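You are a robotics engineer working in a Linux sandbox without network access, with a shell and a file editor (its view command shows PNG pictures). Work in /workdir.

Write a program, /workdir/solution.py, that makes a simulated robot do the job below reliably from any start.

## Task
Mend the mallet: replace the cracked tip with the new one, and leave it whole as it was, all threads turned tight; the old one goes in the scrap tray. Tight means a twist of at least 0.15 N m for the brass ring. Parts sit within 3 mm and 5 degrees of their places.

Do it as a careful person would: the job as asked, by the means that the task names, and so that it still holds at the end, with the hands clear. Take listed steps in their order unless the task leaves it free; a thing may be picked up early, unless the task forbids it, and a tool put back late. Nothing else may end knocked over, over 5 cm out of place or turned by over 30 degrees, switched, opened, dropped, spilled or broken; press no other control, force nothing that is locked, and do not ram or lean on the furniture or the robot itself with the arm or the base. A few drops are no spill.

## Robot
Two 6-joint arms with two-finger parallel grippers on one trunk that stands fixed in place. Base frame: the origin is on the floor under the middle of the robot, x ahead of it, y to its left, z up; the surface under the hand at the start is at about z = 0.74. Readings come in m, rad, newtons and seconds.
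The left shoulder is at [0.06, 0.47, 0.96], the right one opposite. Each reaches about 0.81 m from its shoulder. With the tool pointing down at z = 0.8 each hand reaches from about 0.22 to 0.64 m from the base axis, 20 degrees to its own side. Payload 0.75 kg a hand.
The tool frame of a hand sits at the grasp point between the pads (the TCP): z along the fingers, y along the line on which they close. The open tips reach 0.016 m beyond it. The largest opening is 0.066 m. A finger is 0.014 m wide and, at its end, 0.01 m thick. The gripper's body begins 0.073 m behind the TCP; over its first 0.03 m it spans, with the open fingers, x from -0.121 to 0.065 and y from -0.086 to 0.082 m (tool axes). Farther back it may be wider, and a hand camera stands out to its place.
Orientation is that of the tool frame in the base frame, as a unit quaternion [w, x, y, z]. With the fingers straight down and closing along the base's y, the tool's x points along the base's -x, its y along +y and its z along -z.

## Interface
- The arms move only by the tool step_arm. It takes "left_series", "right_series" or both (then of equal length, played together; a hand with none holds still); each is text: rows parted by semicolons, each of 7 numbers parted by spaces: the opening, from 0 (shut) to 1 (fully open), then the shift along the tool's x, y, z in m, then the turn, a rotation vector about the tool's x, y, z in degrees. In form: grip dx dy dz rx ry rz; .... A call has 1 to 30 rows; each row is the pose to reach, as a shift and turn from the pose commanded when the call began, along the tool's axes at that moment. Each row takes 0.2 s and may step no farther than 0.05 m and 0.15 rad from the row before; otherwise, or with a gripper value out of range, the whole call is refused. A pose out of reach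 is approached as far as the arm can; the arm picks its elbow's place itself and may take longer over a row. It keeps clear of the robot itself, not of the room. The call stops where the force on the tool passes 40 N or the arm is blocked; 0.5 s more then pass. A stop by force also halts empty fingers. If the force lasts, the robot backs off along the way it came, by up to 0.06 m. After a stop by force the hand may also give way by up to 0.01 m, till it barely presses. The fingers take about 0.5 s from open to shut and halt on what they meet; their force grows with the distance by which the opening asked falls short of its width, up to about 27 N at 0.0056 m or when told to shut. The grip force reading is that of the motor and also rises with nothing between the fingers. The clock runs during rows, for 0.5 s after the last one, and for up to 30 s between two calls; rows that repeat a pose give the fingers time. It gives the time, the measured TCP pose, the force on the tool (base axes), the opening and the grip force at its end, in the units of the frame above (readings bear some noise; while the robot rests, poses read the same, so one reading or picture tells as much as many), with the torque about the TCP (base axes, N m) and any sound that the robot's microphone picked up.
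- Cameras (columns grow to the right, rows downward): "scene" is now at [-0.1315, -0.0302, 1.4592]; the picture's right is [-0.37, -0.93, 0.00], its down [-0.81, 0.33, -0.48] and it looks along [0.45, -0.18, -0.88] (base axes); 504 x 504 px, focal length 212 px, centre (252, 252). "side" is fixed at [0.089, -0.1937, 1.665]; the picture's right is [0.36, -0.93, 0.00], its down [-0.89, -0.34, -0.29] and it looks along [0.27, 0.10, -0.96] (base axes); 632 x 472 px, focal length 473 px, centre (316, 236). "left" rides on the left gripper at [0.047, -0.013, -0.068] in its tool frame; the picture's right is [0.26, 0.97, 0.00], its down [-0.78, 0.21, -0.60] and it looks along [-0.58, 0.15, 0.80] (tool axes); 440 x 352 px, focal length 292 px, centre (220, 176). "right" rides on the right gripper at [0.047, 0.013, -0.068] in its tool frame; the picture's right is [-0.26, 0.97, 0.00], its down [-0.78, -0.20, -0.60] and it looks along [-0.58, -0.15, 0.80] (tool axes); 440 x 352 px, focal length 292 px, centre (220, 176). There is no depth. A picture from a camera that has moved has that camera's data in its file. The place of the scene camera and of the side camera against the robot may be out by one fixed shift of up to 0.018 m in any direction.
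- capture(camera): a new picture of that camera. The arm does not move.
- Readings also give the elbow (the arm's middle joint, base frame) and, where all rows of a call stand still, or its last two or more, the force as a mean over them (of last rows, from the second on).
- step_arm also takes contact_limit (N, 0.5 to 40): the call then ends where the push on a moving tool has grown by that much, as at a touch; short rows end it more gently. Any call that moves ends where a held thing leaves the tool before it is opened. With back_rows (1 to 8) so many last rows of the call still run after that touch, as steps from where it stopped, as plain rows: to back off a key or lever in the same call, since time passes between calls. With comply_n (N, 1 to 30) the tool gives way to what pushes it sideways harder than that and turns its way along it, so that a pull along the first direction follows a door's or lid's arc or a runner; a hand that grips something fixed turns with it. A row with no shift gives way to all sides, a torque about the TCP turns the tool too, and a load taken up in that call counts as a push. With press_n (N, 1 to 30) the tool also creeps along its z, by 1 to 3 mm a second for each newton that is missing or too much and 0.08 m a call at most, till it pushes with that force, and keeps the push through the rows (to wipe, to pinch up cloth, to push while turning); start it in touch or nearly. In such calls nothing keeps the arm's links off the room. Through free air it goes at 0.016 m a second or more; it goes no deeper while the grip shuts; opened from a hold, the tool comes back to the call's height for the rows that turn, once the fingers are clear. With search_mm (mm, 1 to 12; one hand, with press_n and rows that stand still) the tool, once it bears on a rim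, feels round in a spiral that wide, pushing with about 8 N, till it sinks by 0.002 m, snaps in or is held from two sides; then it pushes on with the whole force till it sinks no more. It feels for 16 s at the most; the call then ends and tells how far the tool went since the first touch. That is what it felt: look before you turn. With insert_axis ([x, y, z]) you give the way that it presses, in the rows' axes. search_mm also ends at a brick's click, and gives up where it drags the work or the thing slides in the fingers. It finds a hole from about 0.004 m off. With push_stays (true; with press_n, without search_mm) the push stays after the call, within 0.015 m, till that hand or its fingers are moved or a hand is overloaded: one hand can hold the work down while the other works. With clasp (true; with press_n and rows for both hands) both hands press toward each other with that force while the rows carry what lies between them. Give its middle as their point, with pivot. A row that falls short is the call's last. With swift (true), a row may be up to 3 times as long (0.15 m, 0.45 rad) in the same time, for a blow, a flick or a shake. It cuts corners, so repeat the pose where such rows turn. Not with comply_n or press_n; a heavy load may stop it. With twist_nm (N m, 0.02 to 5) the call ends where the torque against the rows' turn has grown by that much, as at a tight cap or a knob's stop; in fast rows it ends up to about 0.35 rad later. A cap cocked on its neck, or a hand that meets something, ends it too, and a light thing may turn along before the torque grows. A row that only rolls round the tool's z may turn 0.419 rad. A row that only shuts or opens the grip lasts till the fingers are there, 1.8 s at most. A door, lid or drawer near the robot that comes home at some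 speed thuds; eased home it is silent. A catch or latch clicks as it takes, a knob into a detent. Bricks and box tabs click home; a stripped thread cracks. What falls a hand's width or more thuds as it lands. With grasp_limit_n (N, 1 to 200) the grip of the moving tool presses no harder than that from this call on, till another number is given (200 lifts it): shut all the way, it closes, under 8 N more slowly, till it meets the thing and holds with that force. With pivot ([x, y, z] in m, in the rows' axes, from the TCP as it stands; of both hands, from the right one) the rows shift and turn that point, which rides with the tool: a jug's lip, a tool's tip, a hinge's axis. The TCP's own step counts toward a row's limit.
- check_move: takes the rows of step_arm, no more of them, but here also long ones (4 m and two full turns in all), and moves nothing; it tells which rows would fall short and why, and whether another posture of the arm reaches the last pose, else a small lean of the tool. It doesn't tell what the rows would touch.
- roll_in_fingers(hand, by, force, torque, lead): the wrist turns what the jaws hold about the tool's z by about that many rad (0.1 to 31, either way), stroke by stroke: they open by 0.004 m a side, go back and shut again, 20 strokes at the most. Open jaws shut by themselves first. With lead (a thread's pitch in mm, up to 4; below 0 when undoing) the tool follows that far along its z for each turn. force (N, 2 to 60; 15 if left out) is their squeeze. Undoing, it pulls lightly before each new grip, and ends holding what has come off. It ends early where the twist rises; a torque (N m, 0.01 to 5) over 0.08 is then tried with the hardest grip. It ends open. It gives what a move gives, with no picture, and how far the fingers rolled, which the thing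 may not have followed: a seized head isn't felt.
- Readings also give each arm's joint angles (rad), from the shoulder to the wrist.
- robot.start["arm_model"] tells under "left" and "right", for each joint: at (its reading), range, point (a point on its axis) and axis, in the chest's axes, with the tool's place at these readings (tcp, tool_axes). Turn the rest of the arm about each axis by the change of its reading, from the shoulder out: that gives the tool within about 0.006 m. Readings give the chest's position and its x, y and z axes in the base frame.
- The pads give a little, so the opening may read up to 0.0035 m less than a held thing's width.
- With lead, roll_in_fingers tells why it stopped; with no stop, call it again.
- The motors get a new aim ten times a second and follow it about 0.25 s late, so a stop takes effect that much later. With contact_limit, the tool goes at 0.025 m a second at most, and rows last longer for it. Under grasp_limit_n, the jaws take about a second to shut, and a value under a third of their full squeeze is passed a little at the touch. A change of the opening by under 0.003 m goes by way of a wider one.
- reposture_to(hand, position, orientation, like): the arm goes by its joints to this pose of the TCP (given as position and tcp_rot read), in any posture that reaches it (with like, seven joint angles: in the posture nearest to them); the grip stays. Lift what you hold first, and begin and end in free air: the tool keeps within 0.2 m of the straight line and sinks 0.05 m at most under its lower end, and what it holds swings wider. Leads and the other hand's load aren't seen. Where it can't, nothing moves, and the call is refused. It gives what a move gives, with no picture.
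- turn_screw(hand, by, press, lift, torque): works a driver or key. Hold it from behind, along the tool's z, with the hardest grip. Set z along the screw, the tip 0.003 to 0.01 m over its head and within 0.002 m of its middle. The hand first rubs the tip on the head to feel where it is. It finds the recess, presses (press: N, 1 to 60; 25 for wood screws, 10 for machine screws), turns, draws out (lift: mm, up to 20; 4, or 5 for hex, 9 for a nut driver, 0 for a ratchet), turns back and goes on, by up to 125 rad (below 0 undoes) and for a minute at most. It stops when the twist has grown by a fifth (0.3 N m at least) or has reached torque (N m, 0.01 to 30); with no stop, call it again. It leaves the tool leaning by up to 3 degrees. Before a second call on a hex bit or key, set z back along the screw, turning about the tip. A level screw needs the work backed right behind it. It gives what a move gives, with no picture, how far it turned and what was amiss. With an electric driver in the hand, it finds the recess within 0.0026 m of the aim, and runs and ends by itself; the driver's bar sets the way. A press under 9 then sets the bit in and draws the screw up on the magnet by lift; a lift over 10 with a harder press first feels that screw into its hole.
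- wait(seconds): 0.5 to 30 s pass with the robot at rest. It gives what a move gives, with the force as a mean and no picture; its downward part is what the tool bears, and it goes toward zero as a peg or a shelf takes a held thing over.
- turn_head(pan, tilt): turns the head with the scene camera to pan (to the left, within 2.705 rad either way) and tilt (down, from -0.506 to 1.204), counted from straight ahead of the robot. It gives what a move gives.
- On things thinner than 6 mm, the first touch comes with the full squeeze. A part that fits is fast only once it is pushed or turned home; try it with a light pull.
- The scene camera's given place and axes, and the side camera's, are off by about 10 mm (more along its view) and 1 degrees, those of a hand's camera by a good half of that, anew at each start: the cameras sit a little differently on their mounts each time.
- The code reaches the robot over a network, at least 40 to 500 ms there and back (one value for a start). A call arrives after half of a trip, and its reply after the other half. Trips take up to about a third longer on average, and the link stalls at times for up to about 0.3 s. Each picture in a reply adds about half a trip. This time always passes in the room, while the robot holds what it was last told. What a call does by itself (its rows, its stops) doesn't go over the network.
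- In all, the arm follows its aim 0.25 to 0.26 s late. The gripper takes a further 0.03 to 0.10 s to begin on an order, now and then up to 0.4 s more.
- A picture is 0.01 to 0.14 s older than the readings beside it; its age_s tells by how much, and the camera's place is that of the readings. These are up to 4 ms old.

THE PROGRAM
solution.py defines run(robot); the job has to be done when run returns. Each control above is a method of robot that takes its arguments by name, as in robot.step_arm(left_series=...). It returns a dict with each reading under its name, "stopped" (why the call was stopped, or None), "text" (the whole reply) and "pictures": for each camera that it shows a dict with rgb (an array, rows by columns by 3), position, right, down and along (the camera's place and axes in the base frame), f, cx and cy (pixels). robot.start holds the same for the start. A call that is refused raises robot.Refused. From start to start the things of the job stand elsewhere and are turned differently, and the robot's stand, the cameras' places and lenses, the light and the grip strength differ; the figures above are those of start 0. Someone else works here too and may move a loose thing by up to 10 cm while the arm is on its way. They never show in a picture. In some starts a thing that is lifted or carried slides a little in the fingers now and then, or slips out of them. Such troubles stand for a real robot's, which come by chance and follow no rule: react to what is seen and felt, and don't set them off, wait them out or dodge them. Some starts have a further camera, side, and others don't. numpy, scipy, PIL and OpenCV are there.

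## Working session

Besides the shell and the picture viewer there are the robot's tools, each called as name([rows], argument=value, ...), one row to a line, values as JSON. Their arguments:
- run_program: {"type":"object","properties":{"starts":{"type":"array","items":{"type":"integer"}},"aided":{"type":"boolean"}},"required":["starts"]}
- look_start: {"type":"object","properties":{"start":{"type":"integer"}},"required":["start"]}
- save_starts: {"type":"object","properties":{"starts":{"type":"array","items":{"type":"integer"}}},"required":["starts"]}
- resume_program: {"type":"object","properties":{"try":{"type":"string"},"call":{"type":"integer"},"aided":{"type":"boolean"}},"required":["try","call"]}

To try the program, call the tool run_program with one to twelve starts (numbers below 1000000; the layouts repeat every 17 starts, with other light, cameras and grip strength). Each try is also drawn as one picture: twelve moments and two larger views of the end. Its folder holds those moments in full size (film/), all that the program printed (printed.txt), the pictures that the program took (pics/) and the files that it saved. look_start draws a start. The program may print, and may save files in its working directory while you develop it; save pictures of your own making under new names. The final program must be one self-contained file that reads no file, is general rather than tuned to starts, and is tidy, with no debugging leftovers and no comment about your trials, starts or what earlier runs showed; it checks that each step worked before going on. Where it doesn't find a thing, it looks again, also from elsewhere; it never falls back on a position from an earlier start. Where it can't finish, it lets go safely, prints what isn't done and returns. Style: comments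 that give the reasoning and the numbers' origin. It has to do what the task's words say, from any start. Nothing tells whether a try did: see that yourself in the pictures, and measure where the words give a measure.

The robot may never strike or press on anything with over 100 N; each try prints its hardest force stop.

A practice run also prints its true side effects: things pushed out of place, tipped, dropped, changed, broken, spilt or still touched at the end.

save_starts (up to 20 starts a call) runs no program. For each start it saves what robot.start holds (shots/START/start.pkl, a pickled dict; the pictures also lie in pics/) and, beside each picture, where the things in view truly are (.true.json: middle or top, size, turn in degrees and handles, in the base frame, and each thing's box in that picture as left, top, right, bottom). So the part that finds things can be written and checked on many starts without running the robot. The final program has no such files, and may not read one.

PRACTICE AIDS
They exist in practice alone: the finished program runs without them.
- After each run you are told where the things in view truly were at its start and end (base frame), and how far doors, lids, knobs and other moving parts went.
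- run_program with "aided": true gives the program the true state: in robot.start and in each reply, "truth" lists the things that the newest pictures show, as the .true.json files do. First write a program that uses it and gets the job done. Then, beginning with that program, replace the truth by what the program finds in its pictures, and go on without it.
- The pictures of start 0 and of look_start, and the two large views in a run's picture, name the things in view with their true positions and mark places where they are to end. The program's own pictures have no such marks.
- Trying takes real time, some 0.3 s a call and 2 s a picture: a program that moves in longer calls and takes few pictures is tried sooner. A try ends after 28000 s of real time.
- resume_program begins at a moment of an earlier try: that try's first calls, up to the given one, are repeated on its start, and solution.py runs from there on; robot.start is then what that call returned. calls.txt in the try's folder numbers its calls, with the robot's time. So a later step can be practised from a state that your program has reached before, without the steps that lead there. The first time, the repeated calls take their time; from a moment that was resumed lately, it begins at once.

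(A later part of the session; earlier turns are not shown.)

```bash
cd /workdir; sed -n 520,800p src/p4.py
```

```text
                self.lay_anew(height)
            else:
                self.draw_out(part)
        raise Setback(f'the {part.name} cannot be stood up')

    # The steps

    def take_stock(self):
        """Look at the stud, and find all that lies about. Returns the part on top of the stud."""
        pictures = self.stud_views()
        top, place = top_of_stud(pictures)
        self.places = {part: at for part, at in self.places.items() if not over_stud(at[:3, 3])}
        if top is None:
            raise Setback(f'the {self.clear_stud(pictures).name} sat askew on the stud')
        if top is RING_ON:
            self.places[RING] = place
            if self.scrapped:
                if not shows_new_tip(pictures):
                    raise Setback('the new tip does not show in the ring')
                self.places[NEW_TIP] = pose(TIP_SEATED * UP)
        elif top is not RECESS:
            self.places[top] = place
        for part in (TRAY, NEW_TIP, RING):      # the hand must keep clear of these
            if part not in self.places:
                self.find(part)
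        if top is RECESS and not self.scrapped:
            self.scrapped = self.tray_holds_tip() or self.in_tray(self.find(OLD_TIP)[:3, 3])
        return top

    def clear_stud(self, pictures):
        """Lift off a part that sits askew on the stud, and put it aside. Returns the part."""
        # A tip may be pulled only once the ring is known to be off it.
        part = RING if RING not in self.places else NEW_TIP if self.scrapped else OLD_TIP
        middle = (TIP_SEATED + 15 * MM) * UP
        score, place = fit_tumbled(shape_at(part, middle), pictures, middle, 50 * DEG if part is RING else np.pi)
        if score < 0.6 or part is RING and middle_of(RING, place)[2] < RING_FREE + RING.middle[2] + 4 * MM:
            raise Setback('what is on the stud cannot be told')
        self.places[part] = place
        if not self.pick(part, self.free_spots(part)[0], [0.0, *lying(part), np.pi]):
            raise Setback(f'the {part.name} sits askew on the stud, out of reach')
        self.put_aside()
        return part

    def next_step(self):
        """Take the step that the state of things calls for. False if none is left."""
        top = self.take_stock()
        if not self.scrapped:
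            if top is RING_ON:
                self.take_ring_off()
            else:
                self.scrap_old_tip()
        elif top is NEW_TIP:
            self.set_ring_on()
        elif top is not RING_ON:
            self.seat_new_tip()
        elif self.twist < TIGHT or self.places[RING][2, 3] > RING_TIGHT + 1.5 * MM:
            self.screw_ring_on()
        else:
            return False
        return True

    def grip_ring(self, height, roll):
        """Close the fingers on the ring on the stud, with the wrist's roll at this angle. Returns its pose."""
        def grasp(ring):
            return self.arm.with_roll(grasp_of(RING, pose(ring[:3, 3]), 0, 0, 0), roll)

        self.arm.open_to(play_for(RING))
        self.arm.move(raised(grasp(pose(height * UP)), 10 * MM))
        ring, share = fit_part(RING_ON, [self.look()], pose(height * UP), spread(1.5, 1.5))
        if share < 0.5:     # glare hides its outline: the board tells its place nearly as well
            ring = pose(height * UP)
            if not self.arm.tied:
                raise Setback('the ring is not where it was')
        self.arm.settle(grasp(ring), 0.8 * MM)
        self.arm.open_to(0.0)
        if abs(self.arm.opening - RING.width) > 3 * MM:
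            raise Setback('the fingers missed the ring')
        return ring

    def ring_is_free(self):
        """Whether the lifted ring has left the cracked tip behind, which else hides its top's far side."""
        picture, mount = self.arm.picture(), self.arm.mount
        top = apply(self.held, RING.middle * 2)
        far_side = top + 13 * MM * unit((top - mount[:3, 3]) * [1, 1, 0]) + box((-1, 0, 1), (-3, 0, 3), (0,))
        return picture.at(picture.loose_mask['grey'], picture.project(apply(inverse(mount), far_side))).mean() < 0.5

    def take_ring_off(self):
        self.to_do = 'taking the ring off'
        self.use(self.nearest_arm(np.zeros(3)))
        arm, height = self.arm, self.places[RING][2, 3]
        self.travel(arm.with_roll(pointing_down(105 * MM * UP, 0), STROKE / 2))
        for _ in range(8):
            ring = self.grip_ring(height, STROKE / 2)
            held = inverse(arm.tool()) @ ring
            height = min(ring[2, 3] + STROKE_RISE, RING_FREE)
            last = height == RING_FREE
            # Turned on at the thread's end, the ring catches again and jumps out of the fingers.
            # So the last stroke is made under a light pull, which draws it clear at once.
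            if last:
                arm.move(raised(arm.tool(), 4 * MM), 2 * MM, touch=True)
            arm.roll(-STROKE, STROKE_RISE + last * 2 * MM)
            if last:
                start = arm.tool()
                self.take_hold(RING, start @ held)
                # If the thread still holds, this lifts the mallet too, but not out of its socket.
                arm.move(raised(start, RING_FREE + 10 * MM - (start @ self.held)[2, 3]), 3 * MM)
                self.check_load()
                if self.ring_is_free():
                    arm.move(raised(arm.tool(), 25 * MM), 5 * MM)
                    self.look()
                    return self.put_aside()
                self.load = None
                arm.move(raised(start, -2 * MM), 2 * MM, touch=True)
        raise Setback('the ring does not come off')

    def scrap_old_tip(self):
        def spot():     # near the tray's middle, on the side away from the robot's deck
            return apply(self.places[TRAY], TRAY_FLOOR * UP) + 6 * MM * self.board[0, :3]

        self.to_do = 'putting the cracked tip in the tray'
        if OLD_TIP not in self.places:
            self.find(OLD_TIP)
        tilts = [0.0, *lying(OLD_TIP), np.pi]
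        if not self.pick(OLD_TIP, spot(), tilts):
            if not over_stud(self.places[OLD_TIP][:3, 3]):
                self.draw_out(OLD_TIP)
            raise Setback('the cracked tip cannot be brought to the tray')
        self.travel(raised(self.aim(spot(), tilts), 45 * MM))
        if not self.still_there(TRAY):
            self.find(TRAY)
        self.put_down(spot(), tilts)

    def seat_new_tip(self):
        self.to_do = 'seating the new tip'
        self.fetch_upright(NEW_TIP, TIP_SEATED)
        arm, spot = self.arm, TIP_SEATED * UP
        tool = self.aim(spot, [0.0])
        # The spigot drops in from about 1 mm off. On the rim it does not slide in, so each miss is
        # lifted off, looked at anew, and tried a little to the side.
        for miss in range(14):
            self.travel(raised(tool @ pose(-21 * MM * UP), 21 * MM))    # the camera sees past the tip
            recess, share = fit_part(RECESS, [self.look()], pose(STUD_TOP * UP), spread((1.5, 1.5, 0.3), 1.5))
            if not arm.tied:
                raise Setback('the board is not where it was')
            if share > 0.62:
                spot = np.r_[recess[:2, 3], TIP_SEATED]
            aside = (miss > 1) * (0.8 + 0.1 * miss) * MM * turn(2.4 * miss * UP)[:, 0]
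            tool = self.aim(spot + aside, [0.0], tool)
            arm.move(raised(tool, 14 * MM), 10 * MM)
            arm.settle(raised(tool, 8 * MM), 0.6 * MM)
            if self.lower(tool) < 3 * MM:       # on the rim it stays 5 mm up
                return self.let_go()
            arm.move(raised(tool, 12 * MM), 4 * MM)
        raise Setback('the new tip does not go into the stud')

    def set_ring_on(self):
        self.to_do = 'setting the ring on'
        self.fetch_upright(RING, RING_FREE)
        arm, spot = self.arm, np.r_[self.places[NEW_TIP][:2, 3], RING_FREE]
        tool = self.aim(spot, [0.0])
        for _ in range(5):
            self.travel(raised(tool, 36 * MM))
            self.look()
            tool = self.aim(spot, [0.0], tool)
            arm.settle(raised(tool, 26 * MM), 0.8 * MM)      # 4 mm over the tip
            arm.move(raised(tool, 8 * MM), 3 * MM, touch=True)
            self.lower(tool)
            if self.ring_may_have_caught():
                return self.let_go()
        raise Setback('the ring does not go over the tip')

    def ring_may_have_caught(self):
        """Whether the held ring is so low on the stud that a lift might take the mallet along.

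        With its lip on the tip's top it stays 11 mm over the thread; 7.5 leaves room for error.
        """
        ring = (self.arm.tool() @ self.held)[:3, 3]
        return self.load is RING and over_stud(ring) and ring[2] < RING_FREE + 7.5 * MM

    def screw_ring_on(self):
        self.to_do = 'turning the ring tight'
        self.use(self.nearest_arm(np.zeros(3)))
        arm, height = self.arm, self.places[RING][2, 3]
        self.travel(arm.with_roll(pointing_down(105 * MM * UP, 0), -STROKE / 2))
        if self.twist > TIGHT:      # it has jammed short of its place: a stroke back lets it square itself
            self.grip_ring(height, STROKE / 2)
            arm.roll(-STROKE, STROKE_RISE)
            self.twist, self.setbacks = 0.0, self.setbacks + 1
        for _ in range(8):
            self.grip_ring(height, -STROKE / 2)
            # 4 mm of the arm's give is a push of 3 N: without it the thread draws the mallet up.
            arm.move(raised(arm.tool(), -4 * MM), 2 * MM, touch=True)
            stopped = arm.roll(STROKE, -STROKE_RISE, twist_nm=0.2)
            height = max(height - STROKE_RISE, RING_TIGHT)
            if stopped or height == RING_TIGHT:
                self.tighten()
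            arm.move(arm.tool(), touch=True)
            if self.twist > TIGHT:
                return arm.open_to(play_for(RING))
        raise Setback('the ring does not get tight')

    def tighten(self):
        """Turn on in small steps till the twist is well over what is asked, or the wrist is at its end."""
        arm = self.arm
        for _ in range(15):
            if self.twist < TIGHT + 0.08 and arm.roll_sign * arm.angles[5] < 2.97:
                arm.roll(0.02)
                self.twist = max(self.twist, -arm.twist)

    # Setbacks

    def recover(self):
        """Get back to an empty hand over a known board."""
        arm = self.arm
        if arm:
            with suppress(Setback):
                self.check_load()
            if self.load and self.ring_may_have_caught():
                self.load = None
            if not self.load:
                arm.open_to(max(arm.opening + 14 * MM, 30 * MM))
            arm.move(raised(arm.tool(), max(125 * MM - arm.tool()[2, 3], 0)), 8 * MM)
            if arm.mount is not None and self.view(np.zeros(3)) and not arm.tied:
                arm.loosen()
                self.look()
        if not arm or not arm.tied:
            self.survey()
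        if self.load:
            self.put_aside()

    def finish(self):
        """Leave nothing in the fingers, and take the hands away."""
        if self.load:
            with suppress(*self.troubles):
                self.recover()
        if self.load:       # no good place was found for it: straight down onto what is there
            with suppress(*self.troubles):
                place = self.arm.tool() @ self.held
                drop = self.floor_at(place[:3, 3]) - apply(place, self.load.corners)[:, 2].min()
                self.arm.move(raised(self.arm.tool(), drop), 3 * MM, touch=True)
            self.arm.open_to(play_for(self.load))
        for arm in self.arms:
            with suppress(*self.troubles):
                arm.park()


def run(robot):
    job = Job(robot)
    mended, in_order = False, False
    for _ in range(30):     # the job takes five steps and a last look; the rest is for setbacks
        try:
            if not in_order:
                job.recover()
                in_order = True
            mended = not job.next_step()
        except job.troubles as trouble:
            print(f'Setback: {trouble}.')
            job.setbacks, in_order = job.setbacks + 1, False
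        if mended or job.setbacks > 12:
            break
    job.finish()
    if mended:
        print(f'The mallet is mended; the ring bore a twist of {job.twist:.2f} N m by the reading.')
    else:
        print(f'Not done: {job.to_do}, and what comes after it.')
```

```bash
cd /workdir; cat src/p1.py src/p3.py
```

```text
"""Mend the mallet: unscrew the brass ring, put the cracked tip in the scrap tray, seat the new
tip and screw the ring tight over it.

The arms' readings are off by millimetres and degrees, and the parts fit within about 1 mm. So the
hand camera is tied to the fingers and to the work board by fitting their outlines, and all work
is planned in the board's frame: origin on the board under the mallet's head, x along the handle,
z up. Sizes are those of the things themselves, measured by their outlines in the hand camera.
"""
import itertools
from contextlib import suppress
from dataclasses import dataclass, replace
from functools import partial

import cv2
import numpy as np
from scipy.spatial.transform import Rotation

MM = 0.001
DEG = np.pi / 180
UP = np.array([0.0, 0.0, 1.0])


class Setback(Exception):
    """A step did not work out; the job goes on from what a new look shows."""


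# ------------------------------------------------------------------------------------ geometry

def turn(vector):
    return cv2.Rodrigues(np.asarray(vector, float))[0]


def turn_of(matrix):
    return Rotation.from_matrix(matrix[:3, :3]).as_rotvec()


def pose(place=(0, 0, 0), axes=np.eye(3)):
    T = np.eye(4)
    T[:3, :3], T[:3, 3] = axes, place
    return T


def inverse(T):
    return pose(-T[:3, :3].T @ T[:3, 3], T[:3, :3].T)


def apply(T, points):
    return np.asarray(points, float) @ T[:3, :3].T + T[:3, 3]


def unit(vectors):
    return vectors / (np.linalg.norm(vectors, axis=-1, keepdims=True) + 1e-12)


def wrapped(angle):
    return (angle + np.pi) % (2 * np.pi) - np.pi


def raised(T, by):
    return pose(T[:3, 3] + by * UP, T[:3, :3])


def nudged(T, step):
    """T shifted by step[:3] and turned about its own origin by step[3:], in the outer axes."""
    return pose(T[:3, 3] + step[:3], turn(step[3:]) @ T[:3, :3])


def step_to(goal, T):
    return np.r_[goal[:3, 3] - T[:3, 3], turn_of(goal[:3, :3] @ T[:3, :3].T)]


def tilt_of(T):
    return np.arccos(np.clip(T[2, 2], -1, 1))


def spread(shift, angle, axes=np.eye(3)):
    """Covariance of a step, from its deviations in mm and degrees along the given axes."""
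    deviations = np.r_[np.broadcast_to(shift, 3) * MM, np.broadcast_to(angle, 3) * DEG]
    root = np.kron(np.eye(2), axes) * deviations
    return root @ root.T


def box(x, y, z):
    return MM * np.array(list(itertools.product(x, y, z)), float)


def lathe(*profile):
    """Corners of a convex solid turned about z, from (radius, height) pairs in mm."""
    a = np.arange(48) * 2 * np.pi / 48
    return MM * np.vstack([np.c_[r * np.cos(a), r * np.sin(a), np.full(48, z)] for r, z in profile])


# ------------------------------------------------------------------------------- the things (mm)

TABLE_Z = 0.74                                  # from the task
BOARD = box((-170, 250), (-110, 150), (0,))     # its white top
BOARD_THICKNESS = 8 * MM
BLOCK = box((-30, 30), (-30, 30), (0, 16))      # the mallet's head stands loose in it
REST = [box((131.7, 155.8), y, (0, z)) for y, z in
        (((-21.9, 21.9), 20), ((10.5, 21.9), 41.3), ((-21.9, -10.5), 41.3))]
HEAD = lathe((15.8, 16), (15.3, 48), (13, 58))
HANDLE = [lathe(*piece)[:, [2, 0, 1]] + 30.2 * MM * UP for piece in
          (((6.8, 15), (6.8, 60)), ((6.8, 60), (9.35, 120)), ((9.35, 120), (9.35, 183)))]
STUD_TOP = 58 * MM      # the threaded stud on the head
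TIP_SEATED = 53 * MM    # heights of the parts' undersides on the mallet
RING_TIGHT = 50 * MM
RING_FREE = 54.7 * MM   # three turns of thread higher
PITCH = 1.5 * MM
TRAY_FLOOR = 4 * MM


@dataclass(frozen=True, eq=False)
class Part:
    """A loose thing. Its frame lies in the middle of its underside, z along its axis."""
    name: str
    colour: str
    solids: tuple           # convex pieces
    rests: tuple            # (tilt, heading) in degrees of the ways it can lie on a flat
    bore: tuple = ()        # circles that bound the view through its hole
    width: float = 0.0      # across its waist, where it is gripped
    waist: float = 0.0      # height of that place
    face: tuple = ()        # rim of its flat top, if that shows as an edge inside its outline

    @property
    def corners(self):
        return np.vstack(self.solids)

    @property
    def middle(self):
        return self.corners[:, 2].max() / 2 * UP

    def resting(self, tilt, heading, spot):
        """Its pose when it rests on a flat with its middle over the spot."""
        axes = turn(heading * UP) @ turn([0, tilt, 0])
        return pose([*(spot - axes @ self.middle)[:2], spot[2] - (self.corners @ axes[2]).min()], axes)


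# A tip is a spigot, a flange and a body; the fingers end 3 mm above its flange. They cover the
# ring's whole height where there is room for that.
TIP_SOLIDS = (lathe((7.5, 0), (7.5, 5)), lathe((12, 4.7), (12, 8)), lathe((9.5, 8), (9.5, 22.5), (8.4, 24)))
TIP_FACE = lathe((8.15, 24))
TIP_RESTS = ((0, 0), (180, 0), *((100, heading) for heading in range(0, 360, 30)))
NEW_TIP = Part('new tip', 'gold', TIP_SOLIDS, TIP_RESTS, (), 19 * MM, 17.5 * MM, (TIP_FACE,))
OLD_TIP = replace(NEW_TIP, name='cracked tip', colour='grey')
RING = Part('brass ring', 'gold', (lathe((18.35, 0), (18.35, 11.6), (16.3, 14)),),
            ((0, 0), (180, 0), *((90, heading) for heading in range(0, 360, 30))),
            (lathe((13.3, 0)), lathe((10, 11)), lathe((10, 14))), 36 * MM, 4.5 * MM)
RING_ON = replace(RING, bore=())        # on the thread, a tip fills its bore
RING_PERCHED = replace(RING, bore=RING.bore[-1:])       # caught on a tip's top, it shows its upper rim alone
TRAY = Part('scrap tray', 'red',
            (np.vstack([lathe((6, 0), (8.5, 21)) + corner for corner in box((-34.2, 34.2), (-34.2, 34.2), (0,))]),),
            tuple((0, heading) for heading in range(0, 90, 15)))
TRAY_WALLS = [box(x, y, (0, 22)) for side in ((-43, -39), (39, 43)) for x, y in ((side, (-43, 43)), ((-43, 43), side))]
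RECESS = Part('recess', 'dark', (lathe((8.2, 0)),), ())     # in the stud's top, for the spigot

# Three edges of the finger on the tool's +y side (back, end, front), with y from its pad.
FINGER_EDGES = MM * np.array([[[15.69, 17.5, -20.0], [8.25, 2.32, 16.0]],
                              [[8.0, -0.26, 16.2], [-1.5, 0.02, 16.05]],
                              [[-1.51, -0.02, 16.0], [-14.38, 3.52, -20.0]]])
FINGER = np.vstack([box((-2, 8.5), (0, 3), (16,)), box((-27, 23), (6.5, 33), (-55,))])
PAD_END = box((-7, 7), (0,), (16,))
PAD_DEPTH = 9.5 * MM    # the tool's z at a gripped waist: 6.5 mm short of the fingers' ends
FULL_OPENING = 66 * MM
DECK = box((-300, 190), (-600, 600), (-500, -125))      # the robot's own, from its chest


def both_fingers(points, opening):
    return [(points + [0, opening / 2, 0]) * [1, side, 1] for side in (1, -1)]


def hand_points(opening):
    """Points on the fingers and on the gripper's body, with the sizes that the task gives."""
    end, root = box((-7, 9), (0, 10), (16,)), box((-27, 25), (5, 35), (-60,))
    finger = np.vstack([end + (root - end) * share for share in np.linspace(0, 1, 9)])
    body = box(np.linspace(-121, 65, 11), np.linspace(-86, 86, 9), (-73, -103))
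    camera = box((30, 47, 65), (-30, 0, 30), (-60,))
    return np.vstack(both_fingers(finger, opening)), np.vstack([body, camera])


def pointing_down(place, heading, lean=0.0):
    """A tool pose whose camera looks along the heading; a positive lean tips the fingers that way."""
    return pose(place, turn(heading * UP) @ turn([0, -lean, 0]) @ np.diag([-1.0, 1, -1]))


class Prism:
    """An upright obstacle: the smallest rectangle round some corners, as high as the highest."""

    def __init__(self, corners):
        self.centre, size, angle = cv2.minAreaRect(corners[:, :2].astype(np.float32))
        self.half, self.axes, self.top = np.array(size) / 2, turn(angle * DEG * UP)[:2, :2], corners[:, 2].max()

    def beside(self, points):
        over = np.abs((points[..., :2] - self.centre) @ self.axes) - self.half
        return np.linalg.norm(np.maximum(over, 0), axis=-1) + np.minimum(over.max(-1), 0)

    def distance(self, points):
        return np.maximum(self.beside(points), points[..., 2] - self.top)



# ---------------------------------------------------------------------------------------- arms

OUT_OF_REACH = 'out of reach'       # the robot's words for a row that fell short


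class Arm:
    """One arm. It takes and gives poses on the board; each look keeps that link true."""

    JOINTS = [0, 1, 3, 4, 5, 6]     # the third of the seven joints stands still
    # A joint rests this far off its aim under the arm's weight, and moves only once the aim
    # leads it by its friction over its stiffness (rad).
    SAG = np.array([0, -10, 2, 0, 0, 0]) * 1e-3
    FRICTION = np.array([5.5, 13, 9, 6, 5, 6]) * 1e-3

    def __init__(self, robot, side):
        self.robot, self.side = robot, side
        start = robot.start
        model, chest = start['arm_model'][side], pose(start['chest position'], np.transpose(start['chest axes']))
        self.home, self.limits, points, axes = (np.array(model[key])[self.JOINTS] for key in ('at', 'range', 'point', 'axis'))
        self.points, self.axes = apply(chest, points), unit(axes) @ chest[:3, :3].T
        self.home_tool = chest @ pose(model['tcp'], turn(turn_of(np.transpose(model['tool_axes']))))
        _, self.shoulder, elbow, _, wrist, _ = self.points
        self.hand_length = np.linalg.norm(self.home_tool[:3, 3] - wrist)
        # 4 mm short of full stretch, the elbow is still bent by 13 degrees.
        self.reach = np.linalg.norm(elbow - self.shoulder) + np.linalg.norm(wrist - elbow) - 4 * MM
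        self.roll_sign = np.sign(self.axes[5] @ self.home_tool[:3, 2])

        self.read(start)
        self.commanded = self.chain(self.angles)[0]
        self.bias = np.zeros(6)     # what the aims need on top of SAG, as a step
        self.grip = 1.0
        self.told_mount = inverse(self.commanded) @ Picture(start['pictures'][side]).told
        self.mount = None           # the camera's true pose in the tool frame
        self.offsets = np.zeros(6)  # true joint angles less their readings
        self.set_board(np.eye(4))

    def set_board(self, board):
        """Start anew from a rough pose of the board in the base frame."""
        self.from_base, self.rest = inverse(board), np.zeros(6)
        self.doubt = np.diag(np.r_[np.array([1, 1, 1.5, 2, 2, 4]) * DEG, 0, 0, 5 * MM] ** 2)    # 2 to 6 degrees in all
        self.loosen()

    def loosen(self):
        """Allow for a board that lies 25 mm and 2 degrees off: the waist's offset takes up its turn."""
        self.doubt += np.diag(np.r_[2 * DEG, np.zeros(5), 25 * MM, 25 * MM, 0] ** 2)
        self.rough, self.tied = True, False

    # Kinematics

    def chain(self, angles):
        """The tool's pose in the base frame at these joint angles, and its Jacobian."""
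        T, axes, points = np.eye(4), [], []
        for axis, point, angle in zip(self.axes, self.points, angles - self.home):
            axes.append(T[:3, :3] @ axis)
            points.append(apply(T, point))
            rotation = turn(axis * angle)
            T = T @ pose(point - rotation @ point, rotation)
        T = T @ self.home_tool
        return T, np.c_[np.cross(axes, T[:3, 3] - points), axes].T

    def model(self, angles):
        """The same on the board, with the joints' offsets."""
        T, J = self.chain(angles + self.offsets)
        return self.from_base @ T, np.kron(np.eye(2), self.from_base[:3, :3]) @ J

    def tool(self, angles=None):
        return nudged(self.model(self.angles if angles is None else angles)[0], self.rest)

    def solve(self, goal, angles):
        """Joint angles for a pose, by damped steps from nearby angles, and what they miss it by."""
        for _ in range(20):
            T, J = self.model(angles)
            miss = step_to(goal, nudged(T, self.rest))
            if np.abs(miss).max() < 1e-5:
                break
            change = np.linalg.solve(J.T @ J + 1e-6 * np.eye(6), J.T @ miss)
            angles = angles + change / max(1, np.abs(change).max() / 0.4)
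        return angles, np.abs(miss).max()

    def posture(self, goal):
        """Joint angles for a pose with the elbow up; the roll may lie beyond its range."""
        now, then = (apply(T, -self.hand_length * UP) - self.points[0] for T in (self.home_tool, inverse(self.from_base) @ goal))
        angles = self.home.copy()
        angles[0] += self.axes[0, 2] * np.arctan2(np.cross(now, then)[2], now[:2] @ then[:2])
        R = self.tool(angles)[:3, :3].T @ goal[:3, :3]
        angles[5] += self.roll_sign * np.arctan2(R[1, 0] - R[0, 1], R[0, 0] + R[1, 1])
        angles, miss = self.solve(goal, angles)
        angles[5] = wrapped(angles[5])
        return angles if miss < MM else None

    def joints_for(self, goal):
        """Joint angles for a pose, or None if the arm cannot take it with room to spare."""
        if self.stretch(goal) > 0.5 * MM:
            return None
        angles = self.posture(goal)
        # With the hand in line with the forearm, the wrist's two rolls would swing about.
        if angles is None or angles[4] < 0.3 or (np.abs(angles - self.limits.mean(1)) > np.ptp(self.limits, axis=1) / 2 - 0.1).any():
            return None
        # The robot holds its wrist about 0.18 m off the trunk's axis; 2 cm more leave room to back off.
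        return angles if np.hypot(*apply(self.chain(angles)[0], -self.hand_length * UP)[:2]) > 0.2 else None

    def to_shoulder(self, point):
        return apply(self.from_base, self.shoulder) - point

    def stretch(self, goal):
        """How far the wrist would lie beyond its reach."""
        return np.linalg.norm(self.to_shoulder(apply(goal, -self.hand_length * UP))) - self.reach

    def within_reach(self, goal, ahead=0.0):
        """The pose, leant as far as the reach demands, about a point so far ahead of the TCP."""
        if self.stretch(goal) <= 0:
            return goal
        pivot, hand = goal @ pose(ahead * UP), self.hand_length + ahead
        way = self.to_shoulder(pivot[:3, 3])
        far = np.linalg.norm(way)
        allowed = np.arccos(min((far ** 2 + hand ** 2 - self.reach ** 2) / (2 * far * hand), 1))
        lean = np.arccos(-goal[:3, 2] @ way / far) - allowed
        return nudged(pivot, np.r_[0, 0, 0, lean * unit(np.cross(way, goal[:3, 2]))]) @ pose(-ahead * UP)

    def with_roll(self, goal, roll):
        """The pose, within reach and turned about its z till the wrist's roll stands at this angle."""
        goal = self.within_reach(goal)
        angles = self.posture(goal)
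        if angles is None:
            raise Setback('a place is out of reach')
        return goal @ pose(axes=turn((roll - self.roll_sign * angles[5]) * UP))

    # Motion

    def read(self, reply):
        w, x, y, z = reply[self.side + '_tcp_rot']
        self.angles = np.array(reply[self.side + '_joint angles'])[self.JOINTS]
        self.refine(pose(reply[self.side + '_position'], Rotation.from_quat([x, y, z, w]).as_matrix()), 0.6e-3)
        self.opening = reply[self.side + '_grip_width']
        self.twist = np.dot(reply[self.side + '_ft_torque'], self.chain(self.angles)[0][:3, 2])

    def refine(self, told, slack):
        """Angles are read to 1 mrad, places to 0.1 mm: let the angles follow the told pose."""
        T, J = self.chain(self.angles)
        self.angles = self.angles + J.T @ np.linalg.solve(J @ J.T + spread(0.2, 0.06) / slack ** 2, step_to(told, T))

    def play(self, aims, **options):
        """Command these poses of the base frame in turn. Returns why a call was stopped, if so."""
        rows = [self.commanded]
        for aim in aims:        # a row may step 0.05 m and 0.15 rad
            last, step = rows[-1], step_to(aim, rows[-1])
            count = int(max(np.linalg.norm(step[:3]) / 0.048, np.linalg.norm(step[3:]) / 0.145)) + 1
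            rows += [nudged(last, step * (k + 1) / count) for k in range(count)]
        for first in range(1, len(rows), 30):
            call = rows[first:first + 30]
            steps = [inverse(self.commanded) @ row for row in call]
            series = '; '.join(' '.join(f'{value:.5f}' for value in (self.grip, *T[:3, 3], *turn_of(T) / DEG)) for T in steps)
            reply = self.robot.step_arm(**{self.side + '_series': series}, **options)
            self.read(reply)
            self.commanded = call[-1]
            if reply['stopped']:    # the robot then takes the measured pose for its command
                self.commanded, self.bias = self.chain(self.angles)[0], np.zeros(6)
                return reply['stopped']
            if OUT_OF_REACH in reply['text']:       # its command stays where the arm got to
                self.commanded, self.bias = self.chain(self.angles + self.SAG)[0], np.zeros(6)
                return OUT_OF_REACH
        return None

    def route(self, goal, pace):
        """Joint angles along the straight way to a pose: the aims, which lead by the friction, and the end."""
        start, first = self.tool(), self.angles
        near = np.abs(step_to(goal, start)).max() < 0.3
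        last = self.solve(goal, first)[0] if near else self.posture(goal)
        if last is None:
            raise Setback('a place is out of reach')
        last[5] = np.clip(last[5], *self.limits[5] * 0.99)
        shift = goal[:3, 3] - start[:3, 3]
        count = int(max(np.linalg.norm(shift) / pace, np.abs(last - first).max() / 0.12)) + 1
        angles, way, aims = first, np.zeros(6), []
        for share in np.arange(1, count + 1) / count:
            between = first + share * (last - first)    # turning with the joints keeps the roll in range
            ahead, _ = self.solve(self.within_reach(pose(start[:3, 3] + share * shift, self.tool(between)[:3, :3])), between)
            way = np.where(np.abs(ahead - angles) > 0.6e-3, np.sign(ahead - angles), way)
            angles = ahead
            aims.append(angles + self.FRICTION * way)
        return aims, angles

    def move(self, goal, pace=30 * MM, touch=False):
        """Go straight to a pose, so far a row. With touch, the goal may lie inside a thing."""
        goal = self.within_reach(goal)
        for _ in range(3):      # near full stretch the robot may give a row up, yet get on from there
            aims, angles = self.route(goal, pace)
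            aims += [aims[-1]] if touch else [aims[-1], angles]     # at rest, friction holds the joints
            stopped = self.play([nudged(self.chain(aim + self.SAG)[0], self.bias) for aim in aims])
            miss = step_to(self.chain(angles)[0], self.chain(self.angles)[0])
            if stopped == OUT_OF_REACH and np.linalg.norm(miss[:3]) < 8 * MM:       # no more than sag leaves
                return
            if stopped != OUT_OF_REACH:
                break
        if stopped:
            raise Setback(f'the {self.side} arm was stopped: {stopped}')
        if not touch:       # a miss of 1 or 2 mm is mostly stick-slip, a greater one will come again
            self.bias += miss * np.clip(np.linalg.norm(miss[:3]) / (10 * MM), 0.3, 0.8)

    def settle(self, goal, within=0.7 * MM, pace=10 * MM):
        """Move to a pose and correct what stick-slip leaves."""
        for attempt in range(10):
            self.move(goal, pace)
            miss = np.abs((goal - self.tool())[:3, 3] * [1, 1, 0.6]).max()      # height matters less
            if miss < within * (1 + 0.1 * attempt):
                break
        if miss > 4 * MM:
            raise Setback(f'the {self.side} hand stays {miss / MM:.0f} mm off its place')

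    def roll(self, by, rise=0.0, **options):
        """Turn about the tool's z from the pose last commanded, so that a push stays on."""
        count = int(abs(by) / 0.14) + 1
        return self.play([self.commanded @ pose(-rise * share * UP, turn(by * share * UP))
                          for share in np.arange(1, count + 1) / count], **options)

    def open_to(self, opening):
        self.grip = min(opening / FULL_OPENING, 1.0)
        self.play([self.commanded] * 3)

    def park(self):
        """Straight up, then to its own side, out of the cameras' view and the other arm's way."""
        spot = self.from_base @ pointing_down([0.32, np.copysign(0.40, self.shoulder[1]), 1.06], 0)
        if np.linalg.norm(spot[:3, 3] - self.tool()[:3, 3]) > 0.04:
            self.move(raised(self.tool(), max(spot[2, 3] - 0.06 - self.tool()[2, 3], 0)))
            self.move(spot)

    # Sight

    def picture(self):
        picture = Picture(self.robot.capture(camera=self.side)['pictures'][self.side])
        self.refine(picture.told @ inverse(self.told_mount), 3e-3)      # the joints creep after a move
        return picture

    def calibrate(self):
        """Find the camera's true place on the hand by the fingers, at two openings."""
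        views = []
        for opening in (36 * MM, FULL_OPENING):
            self.open_to(opening)
            views.append((self.picture(), self.opening))
        self.mount = fit_mount(self.told_mount, views)

    def look(self):
        """A picture, with the camera placed by the board in it. Sets tied: whether that worked.

        The joints' offsets and the board's place are the state of a Kalman filter.
        """
        picture = self.picture()
        for finger in both_fingers(FINGER, self.opening):
            picture.hidden |= picture.cover(apply(inverse(self.mount), finger))
        T, J = self.model(self.angles)
        J = np.c_[J, np.eye(6, 3)]
        # Between looks the offsets change with the load, and the loose board may slide.
        self.doubt += np.diag(np.r_[np.full(6, 0.04 * DEG), np.array([0.6, 0.6, 0.2]) * MM] ** 2)
        prior = J @ self.doubt @ J.T + spread(0.3, 0.1)
        step, covariance, share = fit_board(picture, T, self.mount, prior, self.rough)
        self.tied = share > 0.6
        if self.tied:
            gain = self.doubt @ J.T @ np.linalg.inv(prior)
            self.offsets += gain[:6] @ step
            self.from_base[:3, 3] += gain[6:] @ step
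            self.doubt -= gain @ (prior - covariance) @ gain.T
            self.rest, self.rough = step_to(nudged(T, step), self.model(self.angles)[0]), False
        picture.camera = self.tool() @ self.mount
        return picture
```

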